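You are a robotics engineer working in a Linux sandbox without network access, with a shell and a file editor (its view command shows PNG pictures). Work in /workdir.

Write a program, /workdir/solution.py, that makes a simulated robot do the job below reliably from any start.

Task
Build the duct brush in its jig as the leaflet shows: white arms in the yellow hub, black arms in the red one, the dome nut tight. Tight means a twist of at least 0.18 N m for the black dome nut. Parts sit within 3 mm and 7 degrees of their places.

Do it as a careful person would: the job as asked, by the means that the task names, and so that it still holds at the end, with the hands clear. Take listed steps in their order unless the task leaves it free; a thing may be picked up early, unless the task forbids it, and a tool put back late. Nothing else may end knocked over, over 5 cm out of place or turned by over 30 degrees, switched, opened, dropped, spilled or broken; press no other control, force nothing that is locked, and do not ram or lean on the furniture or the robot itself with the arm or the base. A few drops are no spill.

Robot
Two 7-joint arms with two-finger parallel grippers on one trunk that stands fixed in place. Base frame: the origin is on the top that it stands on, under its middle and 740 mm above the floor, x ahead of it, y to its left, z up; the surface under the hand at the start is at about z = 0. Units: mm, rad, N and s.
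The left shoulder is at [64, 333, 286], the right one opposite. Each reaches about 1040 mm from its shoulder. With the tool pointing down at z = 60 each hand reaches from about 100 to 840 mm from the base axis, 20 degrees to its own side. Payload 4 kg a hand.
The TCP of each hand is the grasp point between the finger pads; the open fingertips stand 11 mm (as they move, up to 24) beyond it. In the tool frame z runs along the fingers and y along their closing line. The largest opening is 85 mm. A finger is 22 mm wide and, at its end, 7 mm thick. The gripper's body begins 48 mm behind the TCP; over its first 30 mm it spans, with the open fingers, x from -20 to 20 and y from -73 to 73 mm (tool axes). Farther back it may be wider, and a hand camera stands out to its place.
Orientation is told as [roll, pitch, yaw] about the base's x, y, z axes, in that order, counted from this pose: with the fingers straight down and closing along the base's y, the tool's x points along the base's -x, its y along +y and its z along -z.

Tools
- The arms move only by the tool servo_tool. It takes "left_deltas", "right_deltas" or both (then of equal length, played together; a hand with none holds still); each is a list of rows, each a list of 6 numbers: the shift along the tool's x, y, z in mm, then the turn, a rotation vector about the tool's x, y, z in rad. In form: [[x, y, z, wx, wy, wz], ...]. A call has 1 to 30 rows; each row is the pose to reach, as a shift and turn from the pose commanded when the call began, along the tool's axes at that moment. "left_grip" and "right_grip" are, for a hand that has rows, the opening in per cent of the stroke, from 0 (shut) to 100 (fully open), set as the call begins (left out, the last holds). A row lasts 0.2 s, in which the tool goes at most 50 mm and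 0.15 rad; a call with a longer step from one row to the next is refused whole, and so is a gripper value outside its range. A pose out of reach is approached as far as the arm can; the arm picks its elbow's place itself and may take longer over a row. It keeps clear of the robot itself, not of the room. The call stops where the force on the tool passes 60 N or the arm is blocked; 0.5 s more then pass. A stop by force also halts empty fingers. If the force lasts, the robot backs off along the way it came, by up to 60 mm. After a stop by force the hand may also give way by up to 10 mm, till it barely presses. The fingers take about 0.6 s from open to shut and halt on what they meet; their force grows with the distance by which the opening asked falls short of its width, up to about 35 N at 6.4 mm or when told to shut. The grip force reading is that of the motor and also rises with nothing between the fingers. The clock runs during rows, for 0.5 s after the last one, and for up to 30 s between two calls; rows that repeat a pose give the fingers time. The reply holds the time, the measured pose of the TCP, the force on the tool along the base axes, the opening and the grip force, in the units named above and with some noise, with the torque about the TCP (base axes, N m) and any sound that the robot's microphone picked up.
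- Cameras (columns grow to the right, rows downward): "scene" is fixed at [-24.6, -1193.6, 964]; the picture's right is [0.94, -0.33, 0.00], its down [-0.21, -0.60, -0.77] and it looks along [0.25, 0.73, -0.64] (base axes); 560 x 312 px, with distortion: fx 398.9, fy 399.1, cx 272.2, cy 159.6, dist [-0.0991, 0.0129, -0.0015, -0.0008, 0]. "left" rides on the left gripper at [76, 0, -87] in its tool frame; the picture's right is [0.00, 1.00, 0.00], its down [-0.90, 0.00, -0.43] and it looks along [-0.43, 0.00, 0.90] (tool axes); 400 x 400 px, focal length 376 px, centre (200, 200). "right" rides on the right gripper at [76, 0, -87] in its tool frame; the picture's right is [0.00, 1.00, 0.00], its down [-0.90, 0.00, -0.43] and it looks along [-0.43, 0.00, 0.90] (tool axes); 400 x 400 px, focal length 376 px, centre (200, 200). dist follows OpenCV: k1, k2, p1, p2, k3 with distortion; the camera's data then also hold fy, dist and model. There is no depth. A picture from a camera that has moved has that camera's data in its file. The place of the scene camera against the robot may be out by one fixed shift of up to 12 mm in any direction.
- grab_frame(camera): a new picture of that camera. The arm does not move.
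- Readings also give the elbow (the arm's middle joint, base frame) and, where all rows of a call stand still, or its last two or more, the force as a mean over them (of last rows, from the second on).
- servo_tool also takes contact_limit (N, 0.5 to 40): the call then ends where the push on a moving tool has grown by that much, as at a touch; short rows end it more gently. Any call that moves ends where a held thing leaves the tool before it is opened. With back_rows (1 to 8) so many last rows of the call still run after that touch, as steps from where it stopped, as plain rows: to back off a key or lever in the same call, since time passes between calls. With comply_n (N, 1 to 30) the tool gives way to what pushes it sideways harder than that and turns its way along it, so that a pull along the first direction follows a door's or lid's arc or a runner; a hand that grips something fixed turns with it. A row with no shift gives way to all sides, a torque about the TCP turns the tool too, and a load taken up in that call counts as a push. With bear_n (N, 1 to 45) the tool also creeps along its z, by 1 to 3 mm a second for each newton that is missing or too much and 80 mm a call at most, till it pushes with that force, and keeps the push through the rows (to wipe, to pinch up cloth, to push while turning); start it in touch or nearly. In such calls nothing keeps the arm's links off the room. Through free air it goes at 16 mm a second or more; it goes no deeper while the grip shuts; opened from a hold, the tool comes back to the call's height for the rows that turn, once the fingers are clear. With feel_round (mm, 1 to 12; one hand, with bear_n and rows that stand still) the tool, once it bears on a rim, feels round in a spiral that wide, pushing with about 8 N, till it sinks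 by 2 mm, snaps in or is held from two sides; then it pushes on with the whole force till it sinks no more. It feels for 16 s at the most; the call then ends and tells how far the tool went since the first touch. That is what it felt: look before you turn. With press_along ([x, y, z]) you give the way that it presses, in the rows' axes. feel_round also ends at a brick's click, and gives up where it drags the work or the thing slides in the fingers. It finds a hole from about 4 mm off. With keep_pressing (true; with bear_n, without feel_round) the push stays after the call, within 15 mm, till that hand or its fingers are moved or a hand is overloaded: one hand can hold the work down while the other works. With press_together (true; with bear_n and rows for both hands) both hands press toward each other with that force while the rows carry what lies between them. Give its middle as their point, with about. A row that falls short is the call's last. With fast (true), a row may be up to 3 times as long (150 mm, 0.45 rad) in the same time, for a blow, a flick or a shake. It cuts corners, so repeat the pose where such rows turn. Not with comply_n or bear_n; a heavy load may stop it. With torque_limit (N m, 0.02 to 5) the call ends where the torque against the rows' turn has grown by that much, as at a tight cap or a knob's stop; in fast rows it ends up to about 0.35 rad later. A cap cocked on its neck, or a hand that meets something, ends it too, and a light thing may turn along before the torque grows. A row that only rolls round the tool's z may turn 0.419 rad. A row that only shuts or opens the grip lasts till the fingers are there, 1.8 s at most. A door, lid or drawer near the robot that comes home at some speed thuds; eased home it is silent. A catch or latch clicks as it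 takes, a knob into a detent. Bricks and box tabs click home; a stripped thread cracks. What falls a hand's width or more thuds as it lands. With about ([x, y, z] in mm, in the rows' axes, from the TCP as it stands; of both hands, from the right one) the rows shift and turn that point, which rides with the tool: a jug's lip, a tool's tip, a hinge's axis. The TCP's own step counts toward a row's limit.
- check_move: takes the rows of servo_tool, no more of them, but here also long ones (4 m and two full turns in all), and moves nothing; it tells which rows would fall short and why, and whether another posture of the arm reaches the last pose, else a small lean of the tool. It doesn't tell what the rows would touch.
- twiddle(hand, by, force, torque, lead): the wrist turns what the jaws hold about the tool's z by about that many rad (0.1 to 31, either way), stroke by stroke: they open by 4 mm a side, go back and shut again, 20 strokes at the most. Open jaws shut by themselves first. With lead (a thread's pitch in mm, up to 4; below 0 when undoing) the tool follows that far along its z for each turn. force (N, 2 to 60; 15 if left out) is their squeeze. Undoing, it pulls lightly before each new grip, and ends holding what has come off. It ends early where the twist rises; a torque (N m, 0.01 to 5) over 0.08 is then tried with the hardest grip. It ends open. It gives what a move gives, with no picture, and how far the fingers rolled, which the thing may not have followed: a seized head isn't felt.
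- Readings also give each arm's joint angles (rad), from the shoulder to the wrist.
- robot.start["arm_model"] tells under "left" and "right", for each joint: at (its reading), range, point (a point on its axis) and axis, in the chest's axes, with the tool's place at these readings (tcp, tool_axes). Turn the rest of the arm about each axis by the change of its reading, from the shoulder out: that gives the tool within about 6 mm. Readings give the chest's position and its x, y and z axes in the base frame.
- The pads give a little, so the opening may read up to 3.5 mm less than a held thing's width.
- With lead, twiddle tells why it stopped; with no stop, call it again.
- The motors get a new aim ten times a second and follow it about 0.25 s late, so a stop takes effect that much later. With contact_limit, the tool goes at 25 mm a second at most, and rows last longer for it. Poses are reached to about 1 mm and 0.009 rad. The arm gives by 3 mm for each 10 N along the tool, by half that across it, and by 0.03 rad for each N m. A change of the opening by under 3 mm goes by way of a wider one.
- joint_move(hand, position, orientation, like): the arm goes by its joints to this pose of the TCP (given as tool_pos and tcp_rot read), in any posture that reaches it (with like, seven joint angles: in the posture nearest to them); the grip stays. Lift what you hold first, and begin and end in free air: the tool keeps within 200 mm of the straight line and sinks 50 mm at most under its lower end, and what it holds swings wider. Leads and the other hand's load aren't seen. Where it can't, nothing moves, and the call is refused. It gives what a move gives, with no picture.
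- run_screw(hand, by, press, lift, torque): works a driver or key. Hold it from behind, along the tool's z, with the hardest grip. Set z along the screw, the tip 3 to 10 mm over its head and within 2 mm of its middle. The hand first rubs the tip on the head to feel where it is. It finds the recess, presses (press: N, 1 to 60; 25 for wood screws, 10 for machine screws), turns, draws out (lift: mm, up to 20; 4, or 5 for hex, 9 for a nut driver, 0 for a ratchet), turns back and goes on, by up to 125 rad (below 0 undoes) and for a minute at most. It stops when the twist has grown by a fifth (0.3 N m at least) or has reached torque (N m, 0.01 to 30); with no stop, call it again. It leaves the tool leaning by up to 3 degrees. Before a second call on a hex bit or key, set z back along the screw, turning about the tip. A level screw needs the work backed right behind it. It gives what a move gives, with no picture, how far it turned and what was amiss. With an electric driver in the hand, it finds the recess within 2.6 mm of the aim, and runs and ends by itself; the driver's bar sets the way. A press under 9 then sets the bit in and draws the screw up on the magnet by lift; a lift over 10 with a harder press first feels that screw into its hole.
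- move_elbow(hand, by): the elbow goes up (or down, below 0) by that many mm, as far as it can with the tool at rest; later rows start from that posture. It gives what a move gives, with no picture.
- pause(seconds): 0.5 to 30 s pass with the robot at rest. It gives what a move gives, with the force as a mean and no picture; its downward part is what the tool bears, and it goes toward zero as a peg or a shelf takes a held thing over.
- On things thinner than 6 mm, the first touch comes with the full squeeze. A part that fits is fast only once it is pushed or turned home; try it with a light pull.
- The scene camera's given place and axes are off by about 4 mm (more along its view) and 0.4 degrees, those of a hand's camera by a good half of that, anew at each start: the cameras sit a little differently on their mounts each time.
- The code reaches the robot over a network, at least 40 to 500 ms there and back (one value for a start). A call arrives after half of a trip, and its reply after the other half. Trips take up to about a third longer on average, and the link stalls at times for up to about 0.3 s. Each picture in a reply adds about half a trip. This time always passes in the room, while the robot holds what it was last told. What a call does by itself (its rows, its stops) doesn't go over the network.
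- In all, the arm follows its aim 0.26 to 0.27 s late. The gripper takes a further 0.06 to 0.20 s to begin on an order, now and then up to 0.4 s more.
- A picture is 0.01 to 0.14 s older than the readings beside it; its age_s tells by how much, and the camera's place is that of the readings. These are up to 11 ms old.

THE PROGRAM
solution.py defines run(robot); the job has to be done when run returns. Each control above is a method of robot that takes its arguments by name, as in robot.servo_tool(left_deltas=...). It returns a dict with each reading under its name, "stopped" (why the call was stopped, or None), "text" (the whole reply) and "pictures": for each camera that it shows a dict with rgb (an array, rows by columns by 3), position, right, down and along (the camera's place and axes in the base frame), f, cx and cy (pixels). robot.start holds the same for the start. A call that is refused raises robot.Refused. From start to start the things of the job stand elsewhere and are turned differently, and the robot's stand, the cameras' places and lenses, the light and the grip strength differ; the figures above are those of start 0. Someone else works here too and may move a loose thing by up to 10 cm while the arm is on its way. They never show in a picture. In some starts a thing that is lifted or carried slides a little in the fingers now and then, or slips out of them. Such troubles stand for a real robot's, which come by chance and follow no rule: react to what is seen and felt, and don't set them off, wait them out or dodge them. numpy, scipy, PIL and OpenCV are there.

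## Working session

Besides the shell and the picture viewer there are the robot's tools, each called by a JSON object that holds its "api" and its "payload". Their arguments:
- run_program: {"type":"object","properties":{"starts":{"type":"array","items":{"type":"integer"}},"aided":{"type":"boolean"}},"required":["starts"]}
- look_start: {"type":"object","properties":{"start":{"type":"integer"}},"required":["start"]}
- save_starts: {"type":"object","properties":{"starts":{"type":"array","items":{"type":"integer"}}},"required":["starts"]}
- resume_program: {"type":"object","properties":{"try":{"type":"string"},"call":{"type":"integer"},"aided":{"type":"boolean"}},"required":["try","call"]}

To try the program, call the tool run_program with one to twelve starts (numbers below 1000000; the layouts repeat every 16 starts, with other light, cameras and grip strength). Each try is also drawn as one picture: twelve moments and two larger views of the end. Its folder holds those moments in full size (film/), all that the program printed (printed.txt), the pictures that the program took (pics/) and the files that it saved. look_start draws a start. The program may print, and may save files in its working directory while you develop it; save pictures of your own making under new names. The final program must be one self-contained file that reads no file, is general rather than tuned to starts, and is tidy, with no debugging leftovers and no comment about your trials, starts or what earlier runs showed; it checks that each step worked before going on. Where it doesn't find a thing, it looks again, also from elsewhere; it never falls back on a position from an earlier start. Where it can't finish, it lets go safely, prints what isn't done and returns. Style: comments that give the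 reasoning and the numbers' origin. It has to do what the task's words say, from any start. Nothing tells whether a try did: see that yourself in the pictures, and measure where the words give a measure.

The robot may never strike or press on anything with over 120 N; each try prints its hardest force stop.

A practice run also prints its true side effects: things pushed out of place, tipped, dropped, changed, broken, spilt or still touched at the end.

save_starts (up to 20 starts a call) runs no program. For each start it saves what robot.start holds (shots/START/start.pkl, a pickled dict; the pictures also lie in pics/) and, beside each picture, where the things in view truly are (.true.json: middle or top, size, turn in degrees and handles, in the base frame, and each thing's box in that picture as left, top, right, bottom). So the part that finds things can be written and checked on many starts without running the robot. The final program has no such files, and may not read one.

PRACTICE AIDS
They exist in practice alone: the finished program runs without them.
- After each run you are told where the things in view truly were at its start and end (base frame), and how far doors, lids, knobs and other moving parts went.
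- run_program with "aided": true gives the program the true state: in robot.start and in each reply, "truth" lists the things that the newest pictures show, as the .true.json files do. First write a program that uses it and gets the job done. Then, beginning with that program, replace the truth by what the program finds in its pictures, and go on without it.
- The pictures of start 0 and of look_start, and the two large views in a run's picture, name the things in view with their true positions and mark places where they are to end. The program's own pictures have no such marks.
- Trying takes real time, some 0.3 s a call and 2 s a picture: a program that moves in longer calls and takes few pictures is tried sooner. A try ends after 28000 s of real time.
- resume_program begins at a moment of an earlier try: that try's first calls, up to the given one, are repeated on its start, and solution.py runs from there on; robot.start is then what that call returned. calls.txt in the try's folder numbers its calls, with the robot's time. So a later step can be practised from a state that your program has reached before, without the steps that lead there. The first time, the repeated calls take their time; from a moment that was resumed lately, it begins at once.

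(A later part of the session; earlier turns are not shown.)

{"api": "run_program", "payload": {"starts": [44,45,46,47,49,52,54,57], "aided": true}}

```text
start 44: the program ran to its end; ended at 2332 s after 981 calls; force stops 0; side effects: none; picture: runs/023_start44/film.png
truly, at the start (base frame, mm): round jig middle [356.0, -160.0, 21.0], turned -90.0 degrees; hexagon arbor middle [142.0, 24.0, 58.0], turned -60.0 degrees; yellow hub middle [463.0, 258.0, 21.0], turned -169.0 degrees; white brush arm middle [298.0, 56.0, 24.0], turned -150.0 degrees; white brush arm middle [557.0, 131.0, 15.0], turned 44.0 degrees; white brush arm middle [213.0, -71.0, 15.0], turned -122.0 degrees; white brush arm middle [171.0, 182.0, 16.0], turned -165.0 degrees; white brush arm middle [277.0, 314.0, 15.0], turned 115.0 degrees; white brush arm middle [424.0, 105.0, 24.0], turned -7.0 degrees; red hub middle [206.0, -513.0, 21.0], turned 162.0 degrees; black brush arm middle [317.0, -390.0, 24.0], turned 100.0 degrees; black brush arm middle [178.0, -378.0, 15.0], turned -72.0 degrees; black brush arm middle [241.0, -269.0, 15.0], turned -21.0 degrees; black brush arm middle [388.0, -385.0, 24.0], turned -90.0 degrees; black brush arm middle [484.0, -151.0, 15.0], turned -83.0 degrees; grey cover disc middle [426.0, -587.0, 15.0], turned 55.0 degrees
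truly, at the end (base frame, mm): round jig middle [356.0, -160.0, 21.0], turned -90.0 degrees; yellow hub middle [356.0, -160.0, 61.0], turned 92.0 degrees; white brush arm middle [423.0, -196.0, 66.0], turned -29.0 degrees; white brush arm middle [353.0, -84.0, 66.0], turned 92.0 degrees; white brush arm middle [421.0, -120.0, 66.0], turned 32.0 degrees; white brush arm middle [360.0, -236.0, 66.0], turned -87.0 degrees; white brush arm middle [291.0, -200.0, 66.0], turned -149.0 degrees; white brush arm middle [289.0, -124.0, 66.0], turned 152.0 degrees; red hub middle [356.0, -160.0, 90.0], turned 92.0 degrees; black brush arm middle [320.0, -227.0, 94.0], turned -118.0 degrees; black brush arm middle [317.0, -95.0, 94.0], turned 121.0 degrees; black brush arm middle [432.0, -157.0, 94.0], turned 3.0 degrees; black brush arm middle [392.0, -93.0, 94.0], turned 62.0 degrees; black brush arm middle [280.0, -162.0, 94.0], turned -178.0 degrees; black brush arm middle [396.0, -224.0, 94.0], turned -58.0 degrees; grey cover disc middle [356.0, -160.0, 112.0], turned -180.0 degrees
the arbor has slipped out of the fingers. | the arbor met nothing at its place. | the arbor does not lie free. | the fingers shut to 0 mm on the white arm. | w 22 (right hand): the held thing left the tool. | ow 3 (right hand): the held thing left the tool. | w 13 (right hand): the held thing left the tool. | the cover disc has slipped out of the fingers. | The brush is built and its nut is tight.
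time 2332 calls 981 shots 245 cpu 159 elbow-wall 87

start 45: the program ran to its end; ended at 4002 s after 1721 calls; force stops 0; side effects: none; picture: runs/023_start45/film.png
truly, at the start (base frame, mm): round jig middle [329.0, -201.0, 21.0], turned 50.0 degrees; hexagon arbor middle [500.0, 66.0, 67.0], turned 175.0 degrees; white brush arm middle [196.0, 143.0, 15.0], turned -77.0 degrees; white brush arm middle [144.0, -12.0, 15.0], turned -178.0 degrees; white brush arm middle [503.0, 288.0, 17.0], turned 79.0 degrees; white brush arm middle [493.0, 164.0, 24.0], turned -67.0 degrees; white brush arm middle [458.0, -91.0, 15.0], turned -82.0 degrees; white brush arm middle [577.0, 110.0, 15.0], turned 59.0 degrees; red hub middle [289.0, -563.0, 23.0], turned -9.0 degrees; black brush arm middle [256.0, -385.0, 24.0], turned -90.0 degrees; black brush arm middle [300.0, -385.0, 24.0], turned -90.0 degrees; black brush arm middle [192.0, -499.0, 15.0], turned -107.0 degrees; black brush arm middle [194.0, -286.0, 15.0], turned 92.0 degrees; black brush arm middle [363.0, -370.0, 24.0], turned 124.0 degrees; black brush arm middle [475.0, -373.0, 24.0], turned 117.0 degrees; grey cover disc middle [459.0, -579.0, 16.0], turned 6.0 degrees
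truly, at the end (base frame, mm): round jig middle [320.0, -130.0, 21.0], turned 47.0 degrees; hexagon arbor middle [320.0, -130.0, 77.0], turned 166.0 degrees; yellow hub middle [320.0, -130.0, 61.0], turned 105.0 degrees; white brush arm middle [301.0, -57.0, 66.0], turned 105.0 degrees; white brush arm middle [375.0, -78.0, 66.0], turned 43.0 degrees; white brush arm middle [265.0, -183.0, 66.0], turned -137.0 degrees; white brush arm middle [338.0, -204.0, 66.0], turned -76.0 degrees; white brush arm middle [393.0, -151.0, 66.0], turned -16.0 degrees; white brush arm middle [247.0, -110.0, 66.0], turned 164.0 degrees; red hub middle [320.0, -130.0, 90.0], turned 106.0 degrees; black brush arm middle [302.0, -204.0, 94.0], turned -104.0 degrees; black brush arm middle [375.0, -183.0, 94.0], turned -44.0 degrees; black brush arm middle [247.0, -152.0, 94.0], turned -164.0 degrees; black brush arm middle [500.0, 320.0, 15.0], turned 30.0 degrees; black brush arm middle [265.0, -78.0, 94.0], turned 136.0 degrees; black brush arm middle [393.0, -109.0, 94.0], turned 17.0 degrees
the white arm has slipped out of the fingers. | w 24 (right hand): the held thing left the tool. | the fingers shut to 0 mm on the white arm. | the white arm does not lie free. | the black arm has slipped out of the fingers. | the black arm is not where it was. | the fingers shut to 0 mm on the black arm. | w 10 (right hand): the held thing left the tool. | the black arm has slipped out of the fingers. | the black arm is not where it was. | the dome nut has slipped out of the fingers. | rm was blocked (upper arm on something outside). | ow 10 (left hand): the held thing left the tool. | gers met something 10 mm short of the black arm. | gers met something 10 mm short of the black arm. | ngers met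 something 9 mm short of the black arm. | the black arm does not lie free. | "solution.py", line 2142, in _call
    if r['time'] > _S.get('cap', 4000): raise KeyboardInterrupt('cap')
                                        ^^^^^^^^^^^^^^^^^^^^^^^^^^^^^^
KeyboardInterrupt: cap

time 4002 calls 1721 shots 419 cpu 292 elbow-wall 18

start 46: the program ran to its end; ended at 2174 s after 879 calls; force stops 0; side effects: none; picture: runs/023_start46/film.png
truly, at the start (base frame, mm): round jig middle [376.0, 171.0, 21.0], turned 112.0 degrees; hexagon arbor middle [410.0, 433.0, 67.0], turned 1.0 degrees; yellow hub middle [295.0, 599.0, 14.0], turned -134.0 degrees; white brush arm middle [216.0, 268.0, 19.0], turned 79.0 degrees; white brush arm middle [221.0, 364.0, 18.0], turned -12.0 degrees; white brush arm middle [498.0, 406.0, 24.0], turned 81.0 degrees; white brush arm middle [389.0, 352.0, 24.0], turned -97.0 degrees; white brush arm middle [550.0, 402.0, 15.0], turned 89.0 degrees; red hub middle [303.0, -273.0, 22.0], turned 85.0 degrees; black brush arm middle [164.0, -89.0, 15.0], turned -144.0 degrees; black brush arm middle [222.0, 69.0, 15.0], turned 136.0 degrees; black brush arm middle [239.0, -171.0, 20.0], turned -14.0 degrees; black brush arm middle [472.0, -326.0, 15.0], turned -111.0 degrees; black brush arm middle [432.0, -85.0, 24.0], turned -90.0 degrees; black brush arm middle [434.0, 1.0, 15.0], turned -173.0 degrees; grey cover disc middle [426.0, -213.0, 18.0], turned -90.0 degrees
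truly, at the end (base frame, mm): round jig middle [376.0, 171.0, 21.0], turned 112.0 degrees; yellow hub middle [376.0, 171.0, 61.0], turned 112.0 degrees; white brush arm middle [422.0, 231.0, 66.0], turned 52.0 degrees; white brush arm middle [347.0, 241.0, 66.0], turned 112.0 degrees; white brush arm middle [301.0, 181.0, 66.0], turned 171.0 degrees; white brush arm middle [451.0, 160.0, 66.0], turned -8.0 degrees; white brush arm middle [405.0, 101.0, 66.0], turned -68.0 degrees; white brush arm middle [330.0, 111.0, 66.0], turned -127.0 degrees; red hub middle [376.0, 171.0, 90.0], turned 114.0 degrees; black brush arm middle [307.0, 140.0, 94.0], turned -156.0 degrees; black brush arm middle [445.0, 202.0, 94.0], turned 24.0 degrees; black brush arm middle [437.0, 126.0, 94.0], turned -36.0 degrees; black brush arm middle [368.0, 95.0, 94.0], turned -96.0 degrees; black brush arm middle [315.0, 216.0, 94.0], turned 144.0 degrees; black brush arm middle [384.0, 246.0, 94.0], turned 85.0 degrees; grey cover disc middle [377.0, 170.0, 112.0], turned -35.0 degrees
the arbor has slipped out of the fingers. | the yellow hub has slipped out of the fingers. | the white arm has slipped out of the fingers. | the white arm has slipped out of the fingers. | the black arm has slipped out of the fingers. | the black arm is not where it was. | the right hand was stopped: the arm fell short. | the fingers shut to 23 mm on the black arm. | the black arm has slipped out of the fingers. | the black arm has slipped out of the fingers. | The brush is built and its nut is tight.
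time 2174 calls 879 shots 226 cpu 144 elbow-wall 189

start 47: the program ran to its end; ended at 4002 s after 1489 calls; force stops 0; side effects: none; picture: runs/023_start47/film.png
truly, at the start (base frame, mm): round jig middle [409.0, -122.0, 21.0], turned 109.0 degrees; hexagon arbor middle [371.0, 291.0, 58.0], turned 68.0 degrees; yellow hub middle [193.0, 133.0, 20.0], turned -176.0 degrees; white brush arm middle [184.0, 44.0, 17.0], turned 174.0 degrees; white brush arm middle [478.0, 312.0, 15.0], turned 95.0 degrees; white brush arm middle [254.0, -189.0, 15.0], turned 50.0 degrees; white brush arm middle [515.0, 125.0, 17.0], turned 117.0 degrees; white brush arm middle [432.0, 90.0, 24.0], turned 117.0 degrees; white brush arm middle [225.0, -75.0, 15.0], turned 112.0 degrees; red hub middle [284.0, -513.0, 23.0], turned -90.0 degrees; black brush arm middle [280.0, -279.0, 15.0], turned -156.0 degrees; black brush arm middle [269.0, -390.0, 24.0], turned 46.0 degrees; black brush arm middle [148.0, -520.0, 15.0], turned -164.0 degrees; black brush arm middle [386.0, -362.0, 24.0], turned 90.0 degrees; black brush arm middle [432.0, -385.0, 24.0], turned -90.0 degrees; black brush arm middle [445.0, -274.0, 15.0], turned -167.0 degrees
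truly, at the end (base frame, mm): round jig middle [383.0, -122.0, 21.0], turned 112.0 degrees; hexagon arbor middle [383.0, -122.0, 77.0], turned 52.0 degrees; yellow hub middle [383.0, -122.0, 61.0], turned 111.0 degrees; white brush arm middle [356.0, -51.0, 66.0], turned 110.0 degrees; white brush arm middle [335.0, -181.0, 66.0], turned -130.0 degrees; white brush arm middle [458.0, -134.0, 66.0], turned -9.0 degrees; white brush arm middle [431.0, -63.0, 66.0], turned 51.0 degrees; white brush arm middle [308.0, -110.0, 66.0], turned 171.0 degrees; white brush arm middle [412.0, -192.0, 66.0], turned -66.0 degrees; red hub middle [383.0, -122.0, 90.0], turned -129.0 degrees; black brush arm middle [442.0, -170.0, 94.0], turned -38.0 degrees; black brush arm middle [454.0, -96.0, 94.0], turned 19.0 degrees; black brush arm middle [312.0, -149.0, 94.0], turned -160.0 degrees; black brush arm middle [370.0, -197.0, 94.0], turned -100.0 degrees; black brush arm middle [395.0, -47.0, 94.0], turned 81.0 degrees; black brush arm middle [324.0, -74.0, 94.0], turned 141.0 degrees
the white arm has slipped out of the fingers. | the red hub has slipped out of the fingers. | the black arm has slipped out of the fingers. | the black arm is not where it was. | no hand can get at the black arm. | the black arm has slipped out of the fingers. | the fingers shut to 0 mm on the black arm. | the cover disc has slipped out of the fingers. | no hand can get at the cover disc. | the cover disc is not where it was. | the cover disc is not where it was. | the cover disc is not where it was. | the cover disc is not where it was. | the right hand was stopped: the arm fell short. | "solution.py", line 2142, in _call
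    if r['time'] > _S.get('cap', 4000): raise KeyboardInterrupt('cap')
                                        ^^^^^^^^^^^^^^^^^^^^^^^^^^^^^^
KeyboardInterrupt: cap

time 4002 calls 1489 shots 436 cpu 289 elbow-wall 76

start 49: the program ran to its end; ended at 2307 s after 846 calls; force stops 0; side effects: none; picture: runs/023_start49/film.png
truly, at the start (base frame, mm): round jig middle [355.0, 24.0, 21.0], turned -60.0 degrees; hexagon arbor middle [596.0, 284.0, 58.0], turned 51.0 degrees; yellow hub middle [284.0, 393.0, 23.0], turned -90.0 degrees; white brush arm middle [471.0, 291.0, 24.0], turned -11.0 degrees; white brush arm middle [173.0, 341.0, 15.0], turned -130.0 degrees; white brush arm middle [164.0, 210.0, 15.0], turned 92.0 degrees; white brush arm middle [544.0, 394.0, 17.0], turned -11.0 degrees; white brush arm middle [396.0, 370.0, 24.0], turned -12.0 degrees; white brush arm middle [266.0, 166.0, 16.0], turned 177.0 degrees; red hub middle [284.0, -313.0, 23.0], turned -90.0 degrees; black brush arm middle [256.0, -185.0, 24.0], turned -90.0 degrees; black brush arm middle [203.0, -2.0, 15.0], turned -89.0 degrees; black brush arm middle [344.0, -185.0, 24.0], turned -90.0 degrees; black brush arm middle [161.0, -176.0, 15.0], turned -150.0 degrees; black brush arm middle [432.0, -185.0, 24.0], turned -90.0 degrees; black brush arm middle [479.0, -219.0, 24.0], turned -101.0 degrees
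truly, at the end (base frame, mm): round jig middle [355.0, 24.0, 21.0], turned -60.0 degrees; yellow hub middle [355.0, 24.0, 61.0], turned -120.0 degrees; white brush arm middle [317.0, 89.0, 66.0], turned 120.0 degrees; white brush arm middle [393.0, -42.0, 66.0], turned -60.0 degrees; white brush arm middle [393.0, 89.0, 66.0], turned 60.0 degrees; white brush arm middle [431.0, 24.0, 66.0], turned 0.0 degrees; white brush arm middle [318.0, -42.0, 66.0], turned -118.0 degrees; white brush arm middle [279.0, 25.0, 66.0], turned 178.0 degrees; red hub middle [355.0, 24.0, 90.0], turned -61.0 degrees; black brush arm middle [420.0, -15.0, 94.0], turned -31.0 degrees; black brush arm middle [356.0, 100.0, 94.0], turned 89.0 degrees; black brush arm middle [421.0, 62.0, 94.0], turned 30.0 degrees; black brush arm middle [288.0, -13.0, 94.0], turned -152.0 degrees; black brush arm middle [290.0, 63.0, 94.0], turned 149.0 degrees; black brush arm middle [354.0, -52.0, 94.0], turned -91.0 degrees; grey cover disc middle [355.0, 24.0, 112.0], turned -176.0 degrees
the yellow hub no longer lies under the hand. | the white arm has slipped out of the fingers. | the black arm has slipped out of the fingers. | The brush is built and its nut is tight.
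time 2307 calls 846 shots 204 cpu 141 elbow-wall 128

start 52: the program ran to its end; ended at 4001 s after 1719 calls; force stops 0; side effects: none; picture: runs/023_start52/film.png
truly, at the start (base frame, mm): round jig middle [396.0, -178.0, 21.0], turned -88.0 degrees; hexagon arbor middle [538.0, 317.0, 11.0], turned 153.0 degrees; yellow hub middle [312.0, 110.0, 23.0], turned -175.0 degrees; white brush arm middle [344.0, 318.0, 15.0], turned 126.0 degrees; white brush arm middle [188.0, 93.0, 17.0], turned -180.0 degrees; white brush arm middle [127.0, 12.0, 15.0], turned -160.0 degrees; white brush arm middle [411.0, 145.0, 24.0], turned 94.0 degrees; white brush arm middle [566.0, 127.0, 16.0], turned -15.0 degrees; red hub middle [303.0, -559.0, 23.0], turned -72.0 degrees; black brush arm middle [235.0, -201.0, 15.0], turned 48.0 degrees; black brush arm middle [300.0, -385.0, 24.0], turned -90.0 degrees; black brush arm middle [344.0, -385.0, 24.0], turned -90.0 degrees; black brush arm middle [187.0, -398.0, 15.0], turned -120.0 degrees; black brush arm middle [334.0, -286.0, 15.0], turned 15.0 degrees; black brush arm middle [442.0, -328.0, 24.0], turned 76.0 degrees; grey cover disc middle [426.0, -513.0, 18.0], turned -90.0 degrees
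truly, at the end (base frame, mm): round jig middle [378.0, -179.0, 21.0], turned -87.0 degrees; hexagon arbor middle [378.0, -179.0, 77.0], turned -88.0 degrees; yellow hub middle [378.0, -179.0, 61.0], turned 149.0 degrees; white brush arm middle [312.0, -217.0, 66.0], turned -151.0 degrees; white brush arm middle [312.0, -141.0, 66.0], turned 150.0 degrees; white brush arm middle [378.0, -104.0, 66.0], turned 90.0 degrees; white brush arm middle [444.0, -217.0, 66.0], turned -28.0 degrees; white brush arm middle [375.0, -255.0, 66.0], turned -93.0 degrees; white brush arm middle [444.0, -142.0, 66.0], turned 30.0 degrees; red hub middle [378.0, -179.0, 90.0], turned -148.0 degrees; black brush arm middle [360.0, 80.0, 24.0], turned -150.0 degrees; black brush arm middle [302.0, -183.0, 94.0], turned -177.0 degrees; black brush arm middle [460.0, -422.0, 24.0], turned -90.0 degrees; black brush arm middle [413.0, -112.0, 94.0], turned 62.0 degrees; black brush arm middle [454.0, -176.0, 94.0], turned 2.0 degrees; black brush arm middle [338.0, -115.0, 94.0], turned 122.0 degrees
the arbor has slipped out of the fingers. | the arbor has slipped out of the fingers. | w 21 (right hand): the held thing left the tool. | row 1 (left hand): the held thing left the tool. | ow 8 (right hand): the held thing left the tool. | the red hub has slipped out of the fingers. | the black arm has slipped out of the fingers. | the black arm is not where it was. | no hand can get at the black arm. | the black arm has slipped out of the fingers. | the black arm is not where it was. | the cover disc has slipped out of the fingers. | no hand can get at the cover disc. | "solution.py", line 2142, in _call
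    if r['time'] > _S.get('cap', 4000): raise KeyboardInterrupt('cap')
                                        ^^^^^^^^^^^^^^^^^^^^^^^^^^^^^^
KeyboardInterrupt: cap

time 4001 calls 1719 shots 442 cpu 310 elbow-wall 73

start 54: the program ran to its end; ended at 4002 s after 1544 calls; force stops 0; side effects: none; picture: runs/023_start54/film.png
truly, at the start (base frame, mm): round jig middle [280.0, 34.0, 21.0], turned 130.0 degrees; hexagon arbor middle [130.0, 264.0, 58.0], turned 44.0 degrees; yellow hub middle [223.0, 435.0, 23.0], turned 20.0 degrees; white brush arm middle [381.0, 338.0, 24.0], turned 5.0 degrees; white brush arm middle [132.0, 184.0, 15.0], turned 177.0 degrees; white brush arm middle [443.0, 46.0, 15.0], turned -25.0 degrees; white brush arm middle [577.0, 269.0, 15.0], turned 72.0 degrees; white brush arm middle [584.0, 373.0, 15.0], turned -16.0 degrees; white brush arm middle [476.0, 474.0, 24.0], turned 73.0 degrees; red hub middle [284.0, -313.0, 23.0], turned -90.0 degrees; black brush arm middle [300.0, -185.0, 24.0], turned -90.0 degrees; black brush arm middle [392.0, -166.0, 24.0], turned 0.0 degrees; black brush arm middle [373.0, 162.0, 15.0], turned 3.0 degrees; black brush arm middle [169.0, -344.0, 15.0], turned -137.0 degrees; black brush arm middle [441.0, -212.0, 24.0], turned -174.0 degrees; grey cover disc middle [419.0, -324.0, 18.0], turned 111.0 degrees
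truly, at the end (base frame, mm): round jig middle [280.0, 34.0, 21.0], turned 130.0 degrees; yellow hub middle [280.0, 34.0, 61.0], turned -51.0 degrees; white brush arm middle [232.0, 92.0, 66.0], turned 130.0 degrees; white brush arm middle [205.0, 21.0, 66.0], turned -169.0 degrees; white brush arm middle [355.0, 45.0, 66.0], turned 7.0 degrees; white brush arm middle [253.0, -37.0, 66.0], turned -111.0 degrees; white brush arm middle [307.0, 105.0, 66.0], turned 69.0 degrees; red hub middle [330.0, -79.0, 14.0], turned 179.0 degrees; black brush arm middle [211.0, -150.0, 24.0], turned 122.0 degrees; black brush arm middle [300.0, -185.0, 24.0], turned -90.0 degrees; black brush arm middle [392.0, -166.0, 24.0], turned 0.0 degrees; black brush arm middle [341.0, 279.0, 24.0], turned 0.0 degrees; black brush arm middle [169.0, -344.0, 15.0], turned -137.0 degrees; black brush arm middle [441.0, -212.0, 24.0], turned -174.0 degrees; grey cover disc middle [419.0, -324.0, 18.0], turned 111.0 degrees; black dome nut middle [387.0, 505.0, 17.0], turned 67.0 degrees
the arbor has slipped out of the fingers. | the red hub has slipped out of the fingers. | the red hub is not where it was. | the red hub is not where it was. | the red hub is not where it was. | the red hub is not where it was. | the red hub is not where it was. | the left hand was stopped: the arm fell short. | the red hub is not where it was. | "solution.py", line 2142, in _call
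    if r['time'] > _S.get('cap', 4000): raise KeyboardInterrupt('cap')
                                        ^^^^^^^^^^^^^^^^^^^^^^^^^^^^^^
KeyboardInterrupt: cap

time 4002 calls 1544 shots 490 cpu 758 elbow-wall 89

start 57: the program ran to its end; ended at 2334 s after 921 calls; force stops 0; side effects: none; picture: runs/023_start57/film.png
truly, at the start (base frame, mm): round jig middle [356.0, 40.0, 21.0], turned -90.0 degrees; hexagon arbor middle [298.0, 353.0, 67.0], turned -121.0 degrees; yellow hub middle [255.0, 493.0, 19.0], turned -92.0 degrees; white brush arm middle [364.0, 442.0, 24.0], turned 99.0 degrees; white brush arm middle [471.0, 134.0, 15.0], turned 84.0 degrees; white brush arm middle [181.0, 376.0, 15.0], turned -139.0 degrees; white brush arm middle [263.0, 169.0, 16.0], turned 178.0 degrees; white brush arm middle [427.0, 283.0, 24.0], turned -119.0 degrees; white brush arm middle [540.0, 484.0, 16.0], turned 8.0 degrees; red hub middle [189.0, -360.0, 19.0], turned 119.0 degrees; black brush arm middle [212.0, -2.0, 15.0], turned 136.0 degrees; black brush arm middle [309.0, -165.0, 24.0], turned 161.0 degrees; black brush arm middle [193.0, -228.0, 24.0], turned 171.0 degrees; black brush arm middle [385.0, -186.0, 24.0], turned -89.0 degrees; black brush arm middle [205.0, -127.0, 15.0], turned 77.0 degrees; black brush arm middle [459.0, -117.0, 21.0], turned -88.0 degrees
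truly, at the end (base frame, mm): round jig middle [356.0, 40.0, 21.0], turned -90.0 degrees; yellow hub middle [356.0, 40.0, 61.0], turned -149.0 degrees; white brush arm middle [358.0, -36.0, 66.0], turned -88.0 degrees; white brush arm middle [290.0, 77.0, 66.0], turned 151.0 degrees; white brush arm middle [422.0, 3.0, 66.0], turned -29.0 degrees; white brush arm middle [290.0, 2.0, 66.0], turned -151.0 degrees; red hub middle [356.0, 40.0, 90.0], turned 87.0 degrees; black brush arm middle [392.0, -27.0, 94.0], turned -61.0 degrees; black brush arm middle [280.0, 44.0, 94.0], turned 177.0 degrees; black brush arm middle [432.0, 36.0, 94.0], turned -3.0 degrees; black brush arm middle [315.0, -24.0, 94.0], turned -122.0 degrees; grey cover disc middle [354.0, 40.0, 112.0], turned 15.0 degrees; black dome nut middle [356.0, 40.0, 138.0], turned 96.0 degrees
the yellow hub has slipped out of the fingers. | the left hand has no clear way. | the red hub has slipped out of the fingers. | the black arm has slipped out of the fingers. | the dome nut has slipped out of the fingers. | The brush is built and its nut is tight.
time 2334 calls 921 shots 221 cpu 151 elbow-wall 113
```

```bash
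cd /workdir && cat src/p3.py
```

```text
# ---------------------------------------------------------------- measuring parts
# A part is measured by laying the outlines of its pieces on the edges in the pictures. An outline is
# (corners, map, sharp, covers): the map is higher inside than outside (None: any edge will do), a sharp
# outline is finished on the plain colour edge, and covers are pieces that can hide it.

def hub_outlines(kind):
    return [(SOLIDS[kind][0], kind, True, []), (ring(48.7, 15.7), None, True, [])] + [
        (apply(pocket, box((-8.2, 8.2), (-6.2, 6.2), [11.7])), 'dark', True, [SOLIDS[kind][1]])
        for pocket in POCKETS[kind]]


def block_face(up):
    """The face of an arm's block that looks most nearly this way; its edges are bevelled by 0.8 mm."""
    spans, axis = [(-7.7, 7.7), (-5.6, 5.6), (0.4, 23.6)], np.abs(up).argmax()
    spans[axis] = [((-7.4, 7.4), (-5.4, 5.4), (0.7, 23.3))[axis][int(up[axis] > 0)]]
    return box(*spans)


def arm_outlines(kind, up):
    # Black bristles thin out against the table, and look 1.5 mm shorter than they are.
    fuzz = BRISTLES if kind == 'white' else apply(WIRE, ring(10, 23, 80, n=16))
    return [(block_face(up), 'white', True, [BRISTLES]), (fuzz, kind + ' fuzz', False, [BLOCK])]


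def outlines(part):
    kind, solids = part.kind, SOLIDS[part.kind]
    if kind == 'jig':
        return [(solids[0], 'blue', False, []), (ring(65, 15, n=64), None, True, []),
                (ring(20, 42), None, True, []), (hexagon(42, across=12.1), 'dark', True, [])]
    if kind in HUBS:
        return hub_outlines(kind)
    if kind in ARMS:
        return arm_outlines(kind, part.pose[2, :3])
    if kind == 'disc':
        return [(solids[0], 'grey', True, []), (ring(12.8, 16.8), None, True, []), (ring(7.5, 16.5), None, True, [])]
    if kind == 'nut':       # its silhouette is much the same however it lies; the seam below the dome tells
        return [(DOME, 'black', True, []), (ring(15.4, 14.2), 'seam', False, [])]
    stub, flange, shaft, neck = solids
    if part.upright:        # the upright shaft mirrors the table; only flange and thread stand out
        return [(ring(15.8, 26.6), 'white', True, [shaft, neck]), (ring(3.9, 102, 114.5, n=12), 'white', True, [])]
    return [(stub, 'white', True, [flange]), (flange, 'white', True, [stub, shaft]),
            (shaft, 'white', True, [flange, neck]), (neck, 'white', True, [shaft])]


def hull(view, points):
    """The corners on a piece's outline in a picture, their pixels, and the outward normals of its sides."""
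    pixels = view.project(points)
    order = cv2.convexHull(np.float32(pixels), returnPoints=False)[:, 0]
    sides = np.roll(pixels[order], -1, 0) - pixels[order]
    return order, pixels[order], sides[:, ::-1] * [1, -1] / (norm(sides)[:, None] + 1e-9)


def trace(view, pose, outline, covers=()):
    """Points every few pixels along what shows of an outline: in the part's frame, as pixels, and their normals."""
    corners = outline[0]
    order, pixels, normals = hull(view, apply(pose, corners))
    lengths = norm(np.roll(pixels, -1, 0) - pixels)
    ends = np.cumsum(lengths)
    marks = np.arange(1.5, ends[-1], max(3., ends[-1] / 90))
    side = np.searchsorted(ends, marks)
    back = ((ends[side] - marks) / lengths[side])[:, None]
    points = corners[order[side]] * back + corners[np.roll(order, -1)[side]] * (1 - back)
    pixels, normals = view.project(apply(pose, points)), normals[side]
    keep = view.shows(pixels) & view.shows(pixels + 2 * normals)
    if outline[1] == 'seam':        # it runs round the part, and shows on the near side
        sight = apply(inv(pose), view.pose[:3, 3]) - points
        keep &= (sight * points)[:, :2].sum(1) > 0.25 * norm(sight) * norm(points[:, :2])
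    for cover in [apply(pose, piece) for piece in outline[3]] + list(covers):
        _, rim, outward = hull(view, cover)
        keep &= ((pixels[:, None] - rim) * outward).sum(-1).max(1) > 2
    return points[keep], pixels[keep], normals[keep]


def edge_profile(view, name, pixels, normals, offsets):
    """How strong an edge (about 0 to 1) lies at each offset along each normal."""
    along = normals[:, None, ::-1] * [1, -1]
    spots = pixels[:, None] + offsets[:, None] * normals[:, None]
    image = view.rgb if name is None else view.maps[name]
    span = 2.5 if name and 'fuzz' in name else {None: 0.8, 'seam': 0.3}.get(name, 1.3)
    inner, outer = (sum(view.sample(image, spots + s * span * normals[:, None] + k * along) for k in (-1, 0, 1)) / 3
                    for s in (-1, 1))
    return norm(inner - outer) * 2.5 if name is None else (inner + outer) / 2 if name == 'seam' else (inner - outer) * 1.6


def match_edges(view, pose, lines, radius, covers):
    """Outline points with the edge found near each: points, edge pixels, normals, weights, outline numbers."""
    found = []
    for number, outline in enumerate(lines):
        _, name, sharp, _ = outline
        if name is None and radius > 4:
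            continue
        points, pixels, normals = trace(view, pose, outline, covers)
        if not len(points):
            continue
        offsets = np.arange(-radius - 1, radius + 1.01, 0.5 if radius > 3 else 0.25)
        strength = edge_profile(view, None if sharp and radius <= 2 else name, pixels, normals, offsets)
        middle = strength[:, 1:-1]
        peaks = (middle >= strength[:, :-2]) & (middle >= strength[:, 2:])
        pull = np.minimum(middle, 1 + middle / 20) * peaks * np.exp(-0.7 * (offsets[1:-1] / radius) ** 2)
        best = pull.argmax(1)
        rows = np.arange(len(best))
        weights = ramp(middle[rows, best] * peaks[rows, best], 0.08, 0.4) * (0.5 if 'fuzz' in str(name) else 1.)
        found.append((points, pixels + offsets[best + 1, None] * normals, normals, weights, np.full(len(best), number)))
    return [np.concatenate(column) for column in zip(*found)]


# How far a pose may stray from its guess: x, y, z in mm, then turns about them, in the part's frame.
LOOSE = np.array([20, 20, 20, 0.3, 0.3, 0.3])
LEVEL = np.array([20, 20, 20, 1e-4, 1e-4, 0.3])
ON_TABLE = np.array([20, 20, 0.5, 1e-4, 1e-4, 0.3])
NO_SPIN = np.array([1, 1, 1, 1, 1, 1e-3])       # a factor for round outlines, which cannot tell a turn


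def fit(part, views, play=LOOSE, radii=(10, 6, 3, 2, 1.5), covers=(), lines=None, pivot=None, mount=None):
    """The part moved onto its edges in the views; its support is the share of outline that found them.

    The play counts from the pivot, a pose in the part's frame (else from the middle of the outlines).
    Given a mount (a list with one pose), the camera's error on its mount is fitted as well.
    """
    lines = lines or outlines(part)
    pivot = shift(*np.vstack([line[0] for line in lines]).mean(0)) if pivot is None else pivot
    spread = np.r_[play, [3, 3, 3, 0.01, 0.01, 0.01] if mount else []]      # the mount's, as the task gives it
    x = np.zeros(len(spread))
    if mount:
        x[6:] = np.r_[mount[0][:3, 3], rotvec(mount[0])] / spread[6:]

    def unpack(x):
        step = x * spread
        pose = part.pose @ pivot @ shift(*step[:3]) @ turn(*step[3:6]) @ inv(pivot)
        return pose, shift(*step[6:9]) @ turn(*step[9:]) if mount else None

    def errors(x):
        pose, error = unpack(x)
        return np.concatenate([((view.project(apply(pose, m[0]), view.told @ error if mount else None) - m[1])
                                * m[2]).sum(1) for view, m in matches])

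    result = Part(part.kind, part.pose)
    for radius in radii:
        matches = [(view, m) for view in views if (m := match_edges(view, result.pose, lines, radius, covers))]
        if not matches:
            return result
        weights = np.concatenate([m[3] for _, m in matches])
        for _ in range(4):      # Gauss-Newton; edges far from their outline count less and less
            off = errors(x)
            slopes = np.stack([(errors(x + 1e-3 * unit) - off) / 1e-3 for unit in np.eye(len(x))], 1)
            w = 0.3 * weights / (1 + (off / (0.4 * radius)) ** 2)       # neighbouring points err alike
            x = x - np.linalg.solve(slopes.T @ (w[:, None] * slopes) + np.eye(len(x)), slopes.T @ (w * off) + x)
        result.pose, error = unpack(x)
        if mount:
            mount[0] = error
            for view in views:
                view.place(error)
    numbers = np.concatenate([m[4] for _, m in matches])
    soft = np.array(['fuzz' in str(line[1]) for line in lines])[numbers]
    good = np.minimum(weights * (1 + soft), 1) * (np.abs(errors(x)) < np.where(soft, 2.5, 1.))
    # Each outline counts alike, unless only a scrap of it shows.
    counts = np.bincount(numbers)
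    result.support = np.average(good, weights=np.minimum(1, 15 / counts[numbers]))
    return result


def upright_pivot(part):
    """The pose in a part's frame that lies in its middle, with the base's axes."""
    return inv(part.pose) @ shift(*part.middle)


def best_spin(part, views, lines, covers=()):
    """The part turned about its axis so that these outlines, which repeat every 60 degrees, lie on edges."""
    angles = np.radians(np.arange(-30, 30, 2.))
    scores = np.zeros(len(angles))
    for i, angle in enumerate(angles):
        for view in views:
            for outline in lines:
                _, pixels, normals = trace(view, part.pose @ turn(z=angle), outline, covers)
                if len(pixels):
                    scores[i] += edge_profile(view, outline[1], pixels, normals, np.zeros(1)).clip(0, 1).sum()
    return Part(part.kind, part.pose @ turn(z=angles[ndimage.gaussian_filter1d(scores, 1, mode='wrap').argmax()]))


def arbor_spin(part, views):
    """The upright arbor turned so that the six edges of its shaft and taper lie on the faint lines between its faces."""
    angles = np.radians(np.arange(0, 360, 2.))
    heights = np.arange(29., 87., 1.)
    radii = np.interp(heights, [82.5, 88], [6.85, 4.3])
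    scores = np.zeros(len(angles))
    for view in views:
        eye = apply(inv(part.pose), view.pose[:3, 3])
        facing = np.cos(angles - np.arctan2(eye[1], eye[0]))
        pixels = view.project(apply(part.pose, np.stack(np.broadcast_arrays(
            np.cos(angles)[:, None] * radii, np.sin(angles)[:, None] * radii, heights), -1)))
        along = pixels[:, -8] - pixels[:, 0]
        across = (along[:, ::-1] * [1, -1] / norm(along)[:, None])[:, None] * 0.8
        step = view.sample(view.rgb, pixels + across) - view.sample(view.rgb, pixels - across)
        strength = np.sqrt(norm(ndimage.uniform_filter1d(step, 7, axis=1))).mean(1)
        # Only edges well inside the silhouette tell the turn; the silhouette itself hardly changes.
        weight = ramp(facing, 0.45, 0.65)
        scores += weight * (strength - np.average(strength, weights=weight))
    scores = ndimage.gaussian_filter1d(scores.reshape(6, -1).sum(0), 1, mode='wrap')
    return Part('arbor', part.pose @ turn(z=angles[scores.argmax()] - PI / 6))


def levelled(part, views, doubt):
    """A part whose lean is within the doubt of its measure is taken to stand flat."""
    if lean(part.pose) > doubt:
        return part
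    middle = Part(part.kind, shift()).middle
    flat = shift(*part.middle) @ turn(z=heading(part.pose)) @ shift(*-middle)
    return fit(Part(part.kind, flat), views, LEVEL, (4, 2, 1.5))


def measure(guess, views, covers=(), lines=None):
    """A part's pose from close views, in whichever of its ways of lying fits best."""
    kind = guess.kind
    if kind == 'jig' or kind in HUBS:
        lines, play = lines or outlines(guess), ON_TABLE if kind == 'jig' else LOOSE
        keyed = 3 if kind == 'jig' else 2
        part = fit(guess, views, play * NO_SPIN, (16, 8, 4, 3), covers, lines[:keyed])
        return fit(best_spin(part, views, lines[keyed:], covers), views, play, (5, 3, 2, 1.5), covers, lines)
    if kind == 'disc':
        return fit(guess, views, LOOSE * NO_SPIN, (16, 8, 4, 3, 2, 1.5), covers)
    if kind == 'arbor' and guess.upright:
        part = fit(guess, views, LEVEL * NO_SPIN)
        part.pose = arbor_spin(part, views).pose
        return part
    if kind == 'arbor':     # lying free, it rests on the table or on a board; its even shaft hides a shift along it
        ways = [shift(z=level + LYING_ARBOR[2, 3] - guess.pose[2, 3]) @ guess.pose @ shift(z=along)
                for level, along in product((0, BOARD), (0, -6, 6))]
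        fits = [fit(Part(kind, way), views, [20, 20, 0.5, 0.005, 0.005, 0.1], pivot=upright_pivot(guess)) for way in ways]
        return max(fits, key=lambda part: part.support)
    if kind == 'nut':
        # It may lean on an edge, or rest anywhere between its side and its crown; in doubt, it stands flat.
        nut = fit(guess, views, LEVEL * NO_SPIN, (16, 10, 6, 3, 2, 1.5), covers)
        ways = [shift(), turn(x=PI)] + [turn(z=k * PI / 4) @ turn(y=tilt) for k in range(8) for tilt in (0.5, 1.7, 2.5)]
        fits = [fit(Part(kind, shift(*guess.middle) @ way @ shift(z=-16)), views, LOOSE * NO_SPIN, covers=covers)
                for way in ways]
        best = max([nut] + [part for part in fits if part.solids()[0][:, 2].min() > -3],
                   key=lambda part: part.support + 0.1 * (part is nut))
        if best is not nut:     # it is round, so its y axis, along which the fingers close, may as well lie level
            best.pose = best.pose @ turn(z=np.arctan2(best.pose[2, 1], best.pose[2, 0]))
        return best
    # An arm stands on its block, or lies on a side or on its back, the bristles lifting its tip by 14 degrees.
    ways = [shift()] + [shift(x=x) @ turn(y=-0.24) @ shift(z=7.5) @ turn(x=roll) @ shift(z=-18)
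                        for x, roll in ((0, PI / 2), (0, -PI / 2), (6, PI))]
    # A dull block is found up to 13 mm off, and a fit reaches about 6 mm.
    fits = [fit(Part(kind, guess.pose @ start @ way), views, [20, 20, 20, 0.06, 0.3, 0.3])
            for way, start in product(ways, (shift(), shift(z=8), shift(x=-8), shift(x=8)))]
    return levelled(max(fits, key=lambda part: part.support - (part.bulk()[:, 2].min() < -4)), views, 0.075)


# The map in which each kind of part shows.
COLOURS = dict(jig='blue', arbor='white', yellow='yellow', red='red', white='white', black='black', disc='grey', nut='black')


def carve(colour, views, grid, levels, known, bench):
    """For each spot in space, the views that show this colour there less twice those that do not.

    A view has no say where a known part stands before the spot or shows the same colour behind it,
    nor where it looks at anything but the open table: basket, leaflet and robot are as white as the bristles.
    """
    votes = np.zeros((len(levels), *grid.blank().shape), np.float32)
    # White and black both count as grey.
    alike = dict(white=('white', 'grey'), grey=('white', 'grey', 'black')).get(colour, (colour,))
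    pieces = [(piece, np.inf if COLOURS[part.kind] in alike else piece[:, 2].max())
              for part in known for piece in part.solids()]
    for view in views:
        vote = (3 * ramp(blur(view.maps[colour], 1.5), 0.15, 0.55) - 2) * view.free * bench.open_in(view)
        for i in range(len(levels))[::-1]:
            vote *= view.beside([piece for piece, top in pieces if levels[i] < top <= np.r_[levels, np.inf][i + 1]], 2)
            votes[i] += grid.lay(view, vote, levels[i])
    votes[:, ~bench.grid.at(bench.open, grid.xy)] = -2
    for i, z in enumerate(levels):
        for piece, _ in pieces:
            if piece[:, 2].min() + 2 < z < piece[:, 2].max() - 2:
                votes[i][grid.footprint(piece)] = -2
    return votes


def spot_astray(kind, views, around, known, bench):
    """A part at any height and slant within 190 mm of a point, apart from the known ones; or None."""
    grid, levels = Grid(around[:2] - 190, around[:2] + 190, 3.), np.arange(0., 160, 3)
    votes = carve(COLOURS[kind], views, grid, levels, known, bench).clip(-2, 3)
    cloud = np.argwhere(ndimage.gaussian_filter(votes, 1) > 0.8)[:, ::-1] * 3. + [*grid.low, 0]
    if not len(cloud):
        return None
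    # Poses are drawn at random, then ever closer round the best, for the most votes on the part's largest piece.
    piece = SOLIDS[kind][dict(white=1, black=1, arbor=2).get(kind, 0)]
    random, centre = np.random.default_rng(0), piece.mean(0)
    a, b = (piece[random.integers(len(piece), size=150)] - centre for _ in range(2))
    body = 0.9 * (a + (b - a) * random.random((150, 1)))
    places, turns = cloud[random.integers(len(cloud), size=3000)], Rotation.random(3000, random)
    for spread in 0.7 ** np.arange(9):
        cells = (np.einsum('nij,kj->ink', turns.as_matrix(), body) + (places - [*grid.low, 0]).T[..., None]) / 3
        scores = ndimage.map_coordinates(votes, cells[::-1], order=1, cval=-2).mean(1)
        best = np.argsort(-scores)[:60].repeat(30)
        pose = shift(*places[best[0]]) @ turn(*turns[best[0]].as_rotvec())
        places = places[best] + random.normal(0, 8 * spread, (len(best), 3))
        turns = Rotation.from_rotvec(random.normal(0, 0.4 * spread, (len(best), 3))) * turns[best]
    if scores.max() < 0.8:
        return None
    # That leaves open which way round it lies, which the edges have to tell.
    covers = [piece for part in known for piece in part.solids() if piece[:, 2].mean() > pose[2, 3]]
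    if kind == 'nut':
        return measure(Part(kind, shift(*pose[:3, 3] - centre)), views, covers)
    if kind in ARMS:
        ways = [pose @ turn(z=end) @ turn(x=k * PI / 4) for end, k in product((0, PI), range(8))]
    elif kind == 'arbor':
        ways = [pose @ turn(x=end) for end in (0, PI)]
    else:
        ways = [pose, pose @ turn(x=PI)] + [shift(*pose[:3, 3]) @ turn(z=k * PI / 4) @ turn(y=tilt)
                                            for k, tilt in product(range(8), (0.2, 0.6))]
        rims = outlines(Part(kind, pose))[:2]
        fits = sorted((fit(Part(kind, way @ shift(*-centre)), views, LOOSE * NO_SPIN, (16, 8, 4, 3), covers, rims) for way in ways),
                      key=lambda part: part.support)
        return max((measure(part, views, covers) for part in fits[-4:]), key=lambda part: part.support)
    fits = [fit(Part(kind, way @ shift(*-centre)), views, [4, 2, 2, 0.1, 0.03, 0.03], covers=covers, pivot=shift(*centre))
            for way in ways]
    return max(fits, key=lambda part: part.support)


# ---------------------------------------------------------------- the bench

def square(grid, size):
    return np.ones((int(size / grid.cell) | 1,) * 2, np.uint8)


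def solid_blocks(grid, mask, size):
    """What is left of a mask where squares of this size fit in, once its holes are filled."""
    return cv2.morphologyEx(np.uint8(ndimage.binary_fill_holes(mask)), cv2.MORPH_OPEN, square(grid, size)) > 0


def table_edges(grid, views):
    """The table's front, right and left edge, as far as it has been seen."""
    maps, seen = grid.mosaic(views, ('green', 'light'), 0.)
    xs, ys = (grid.low[i] + grid.cell * np.flatnonzero((maps['green'] > 0.5).sum(i) * grid.cell > 60) for i in (0, 1))
    if not len(xs) or not len(ys):
        raise Trouble('the pictures show no table')
    # The floor is green too, but darker by 0.45 or more (log); no other step of over 0.16 runs the table's whole depth.
    x, y = grid.xy[0, :, 0], grid.xy[:, 0, 1]
    light = ndimage.uniform_filter1d(np.log(maps['light'] + 0.05), 9, axis=1)
    step = (np.roll(light, 3, 0) - np.roll(light, -3, 0)) * np.roll(seen, 3, 0) * np.roll(seen, -3, 0)
    drops = y[np.percentile(step[:, (x > 40) & (x < 500)] * np.sign(y)[:, None], 25, axis=1) > 0.3]
    return xs[-1], max([ys[0], *drops[drops < 0]]), min([ys[-1], *drops[drops > 0]])


class Bench:
    """The walls and the height of all that stands on the table, other than the parts."""

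    def __init__(self, shoulders):
        """Until it has been seen, the table is taken to be full, and a wall to stand right by the left arm."""
        self.grid, self.shoulders = Grid((-60, -900), (860, 900), 2.), shoulders
        self.walls = [680., -2000., 442.]       # front, right, left
        self.height = np.float32(np.interp(self.grid.xy[..., 0], [560, 700], [170, 330]))
        self.table = self.open = None
        self.trust = self.grid.blank() + 1      # it falls where a part seemed to lie, but did not

    def learn(self, views):
        grid = self.grid
        x, y = grid.xy[..., 0], grid.xy[..., 1]
        maps, seen = grid.mosaic(views, ('wood', 'white', 'ground'), 5.)
        front, right, left = table_edges(grid, views)
        self.table = (x < front) & (y > right) & (y < left)

        def walled(beyond):     # walls are white; an edge that was not seen counts as one
            strip = seen & (beyond > 15) & (beyond < 60)
            return strip.sum() < 200 or maps['white'][strip].mean() > 0.5
        self.walls = [front, right if walled(right - y) else -2000., left if walled(y - left) else 2000.]

        self.height = grid.blank()
        boards = cv2.morphologyEx(np.uint8((maps['wood'] > 0.5) & self.table), cv2.MORPH_OPEN, square(grid, 14))
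        for contour in cv2.findContours(boards, cv2.RETR_EXTERNAL, cv2.CHAIN_APPROX_SIMPLE)[0]:
            if cv2.contourArea(contour) * grid.cell ** 2 > 150 ** 2:
                self.add_board(cv2.boxPoints(cv2.minAreaRect(contour)) * grid.cell + grid.low, (left + right) / 2)

        # The basket shows sharply on the level of its rim, 105 mm; the cloth in it may stand higher.
        back = self.table & (x > 300)
        tall = solid_blocks(grid, (grid.mosaic(views, ('ground',), 105.)[0]['ground'] < 0.7) & back, 140)
        self.height[tall] = 108
        self.height[ndimage.binary_erosion(tall, iterations=15)] = 135
        # The white leaflet leans back by 40 degrees, up to 300 mm; its foot lies 16 mm before its white face.
        white = blur(maps['white'], 20) > 0.55 * blur(np.float32(seen & (maps['ground'] < 0.7)), 20)
        leaflet = solid_blocks(grid, (tall | (maps['ground'] < 0.7)) & back & white, 100)
        if leaflet.any():
            foot = np.percentile(x[leaflet], 2) - 16
            under = (x > foot) & (y > y[leaflet].min() - 20) & (y < y[leaflet].max() + 4)
            self.height[under] = np.minimum(25 + 1.3 * (x[under] - foot), 330)
        # The arms' own bases and the trunk between them, with the distance that the robot keeps from them.
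        for spot, radius in [(s[:2], 56) for s in self.shoulders] + [((0, 0), 75)]:
            self.height[norm(grid.xy - spot) < radius] = 340
        # The dark joint between table and wall looks much like a black arm.
        self.open = ndimage.binary_erosion(self.table, iterations=8) & (self.height < 35) & (x > 70)

    def add_board(self, corners, middle):
        """A board is 9 mm thick, with a rail along its inner edge; the left one also bears the arbor's holder."""
        side = np.sign(corners[:, 1].mean() - middle)
        inner = corners[np.argsort(side * corners[:, 1])[:2]]
        near, far = inner[np.argsort(inner[:, 0])]
        frame = shift(*far) @ turn(z=np.arctan2(*(far - near)[::-1]))
        pieces = [(np.c_[corners, np.zeros(4)], 9.5),
                  (apply(frame, box((-270, -8), (side * 17, side * 41), [0])), 16.5)]
        if side > 0:
            pieces.append((apply(frame @ shift(-56, 198), ring(18, 0)), 30))
        for piece, top in pieces:
            self.height[self.grid.footprint(piece)] = top

    def open_in(self, view):
        """The pixels whose line of sight ends on the open table and keeps 10 mm from all tall things."""
        tops = cv2.dilate(self.height, square(self.grid, 20))
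        shown = self.grid.picture(view, self.open & (tops < 35), 0)
        for z in np.arange(35, view.pose[2, 3] - 50, 35):
            shown &= ~self.grid.picture(view, tops > z, z)
        return shown

    def search(self, views, wanted, loose, built, around=None):
        """Finds the wanted parts (kind: count), all over the table or around a point, leaving aside the known ones."""
        if around is None:
            grid = Grid(self.grid.xy[self.table].min(0), self.grid.xy[self.table].max(0), 2.)
        else:
            grid = Grid(around[:2] - 190, around[:2] + 190, 1.5)
        maps, _ = grid.mosaic(views, MOSAIC_MAPS, MOSAIC_LEVEL, [piece for part in built for piece in part.solids()])
        free = self.grid.at(self.open, grid.xy)
        for part in loose:
            for piece in part.solids():
                free &= ~grid.footprint(piece, 4)
        for image in maps.values():
            image *= free
        return find(grid, maps, wanted, around, free * (self.grid.at(self.trust, grid.xy) if around is None else 1))
```

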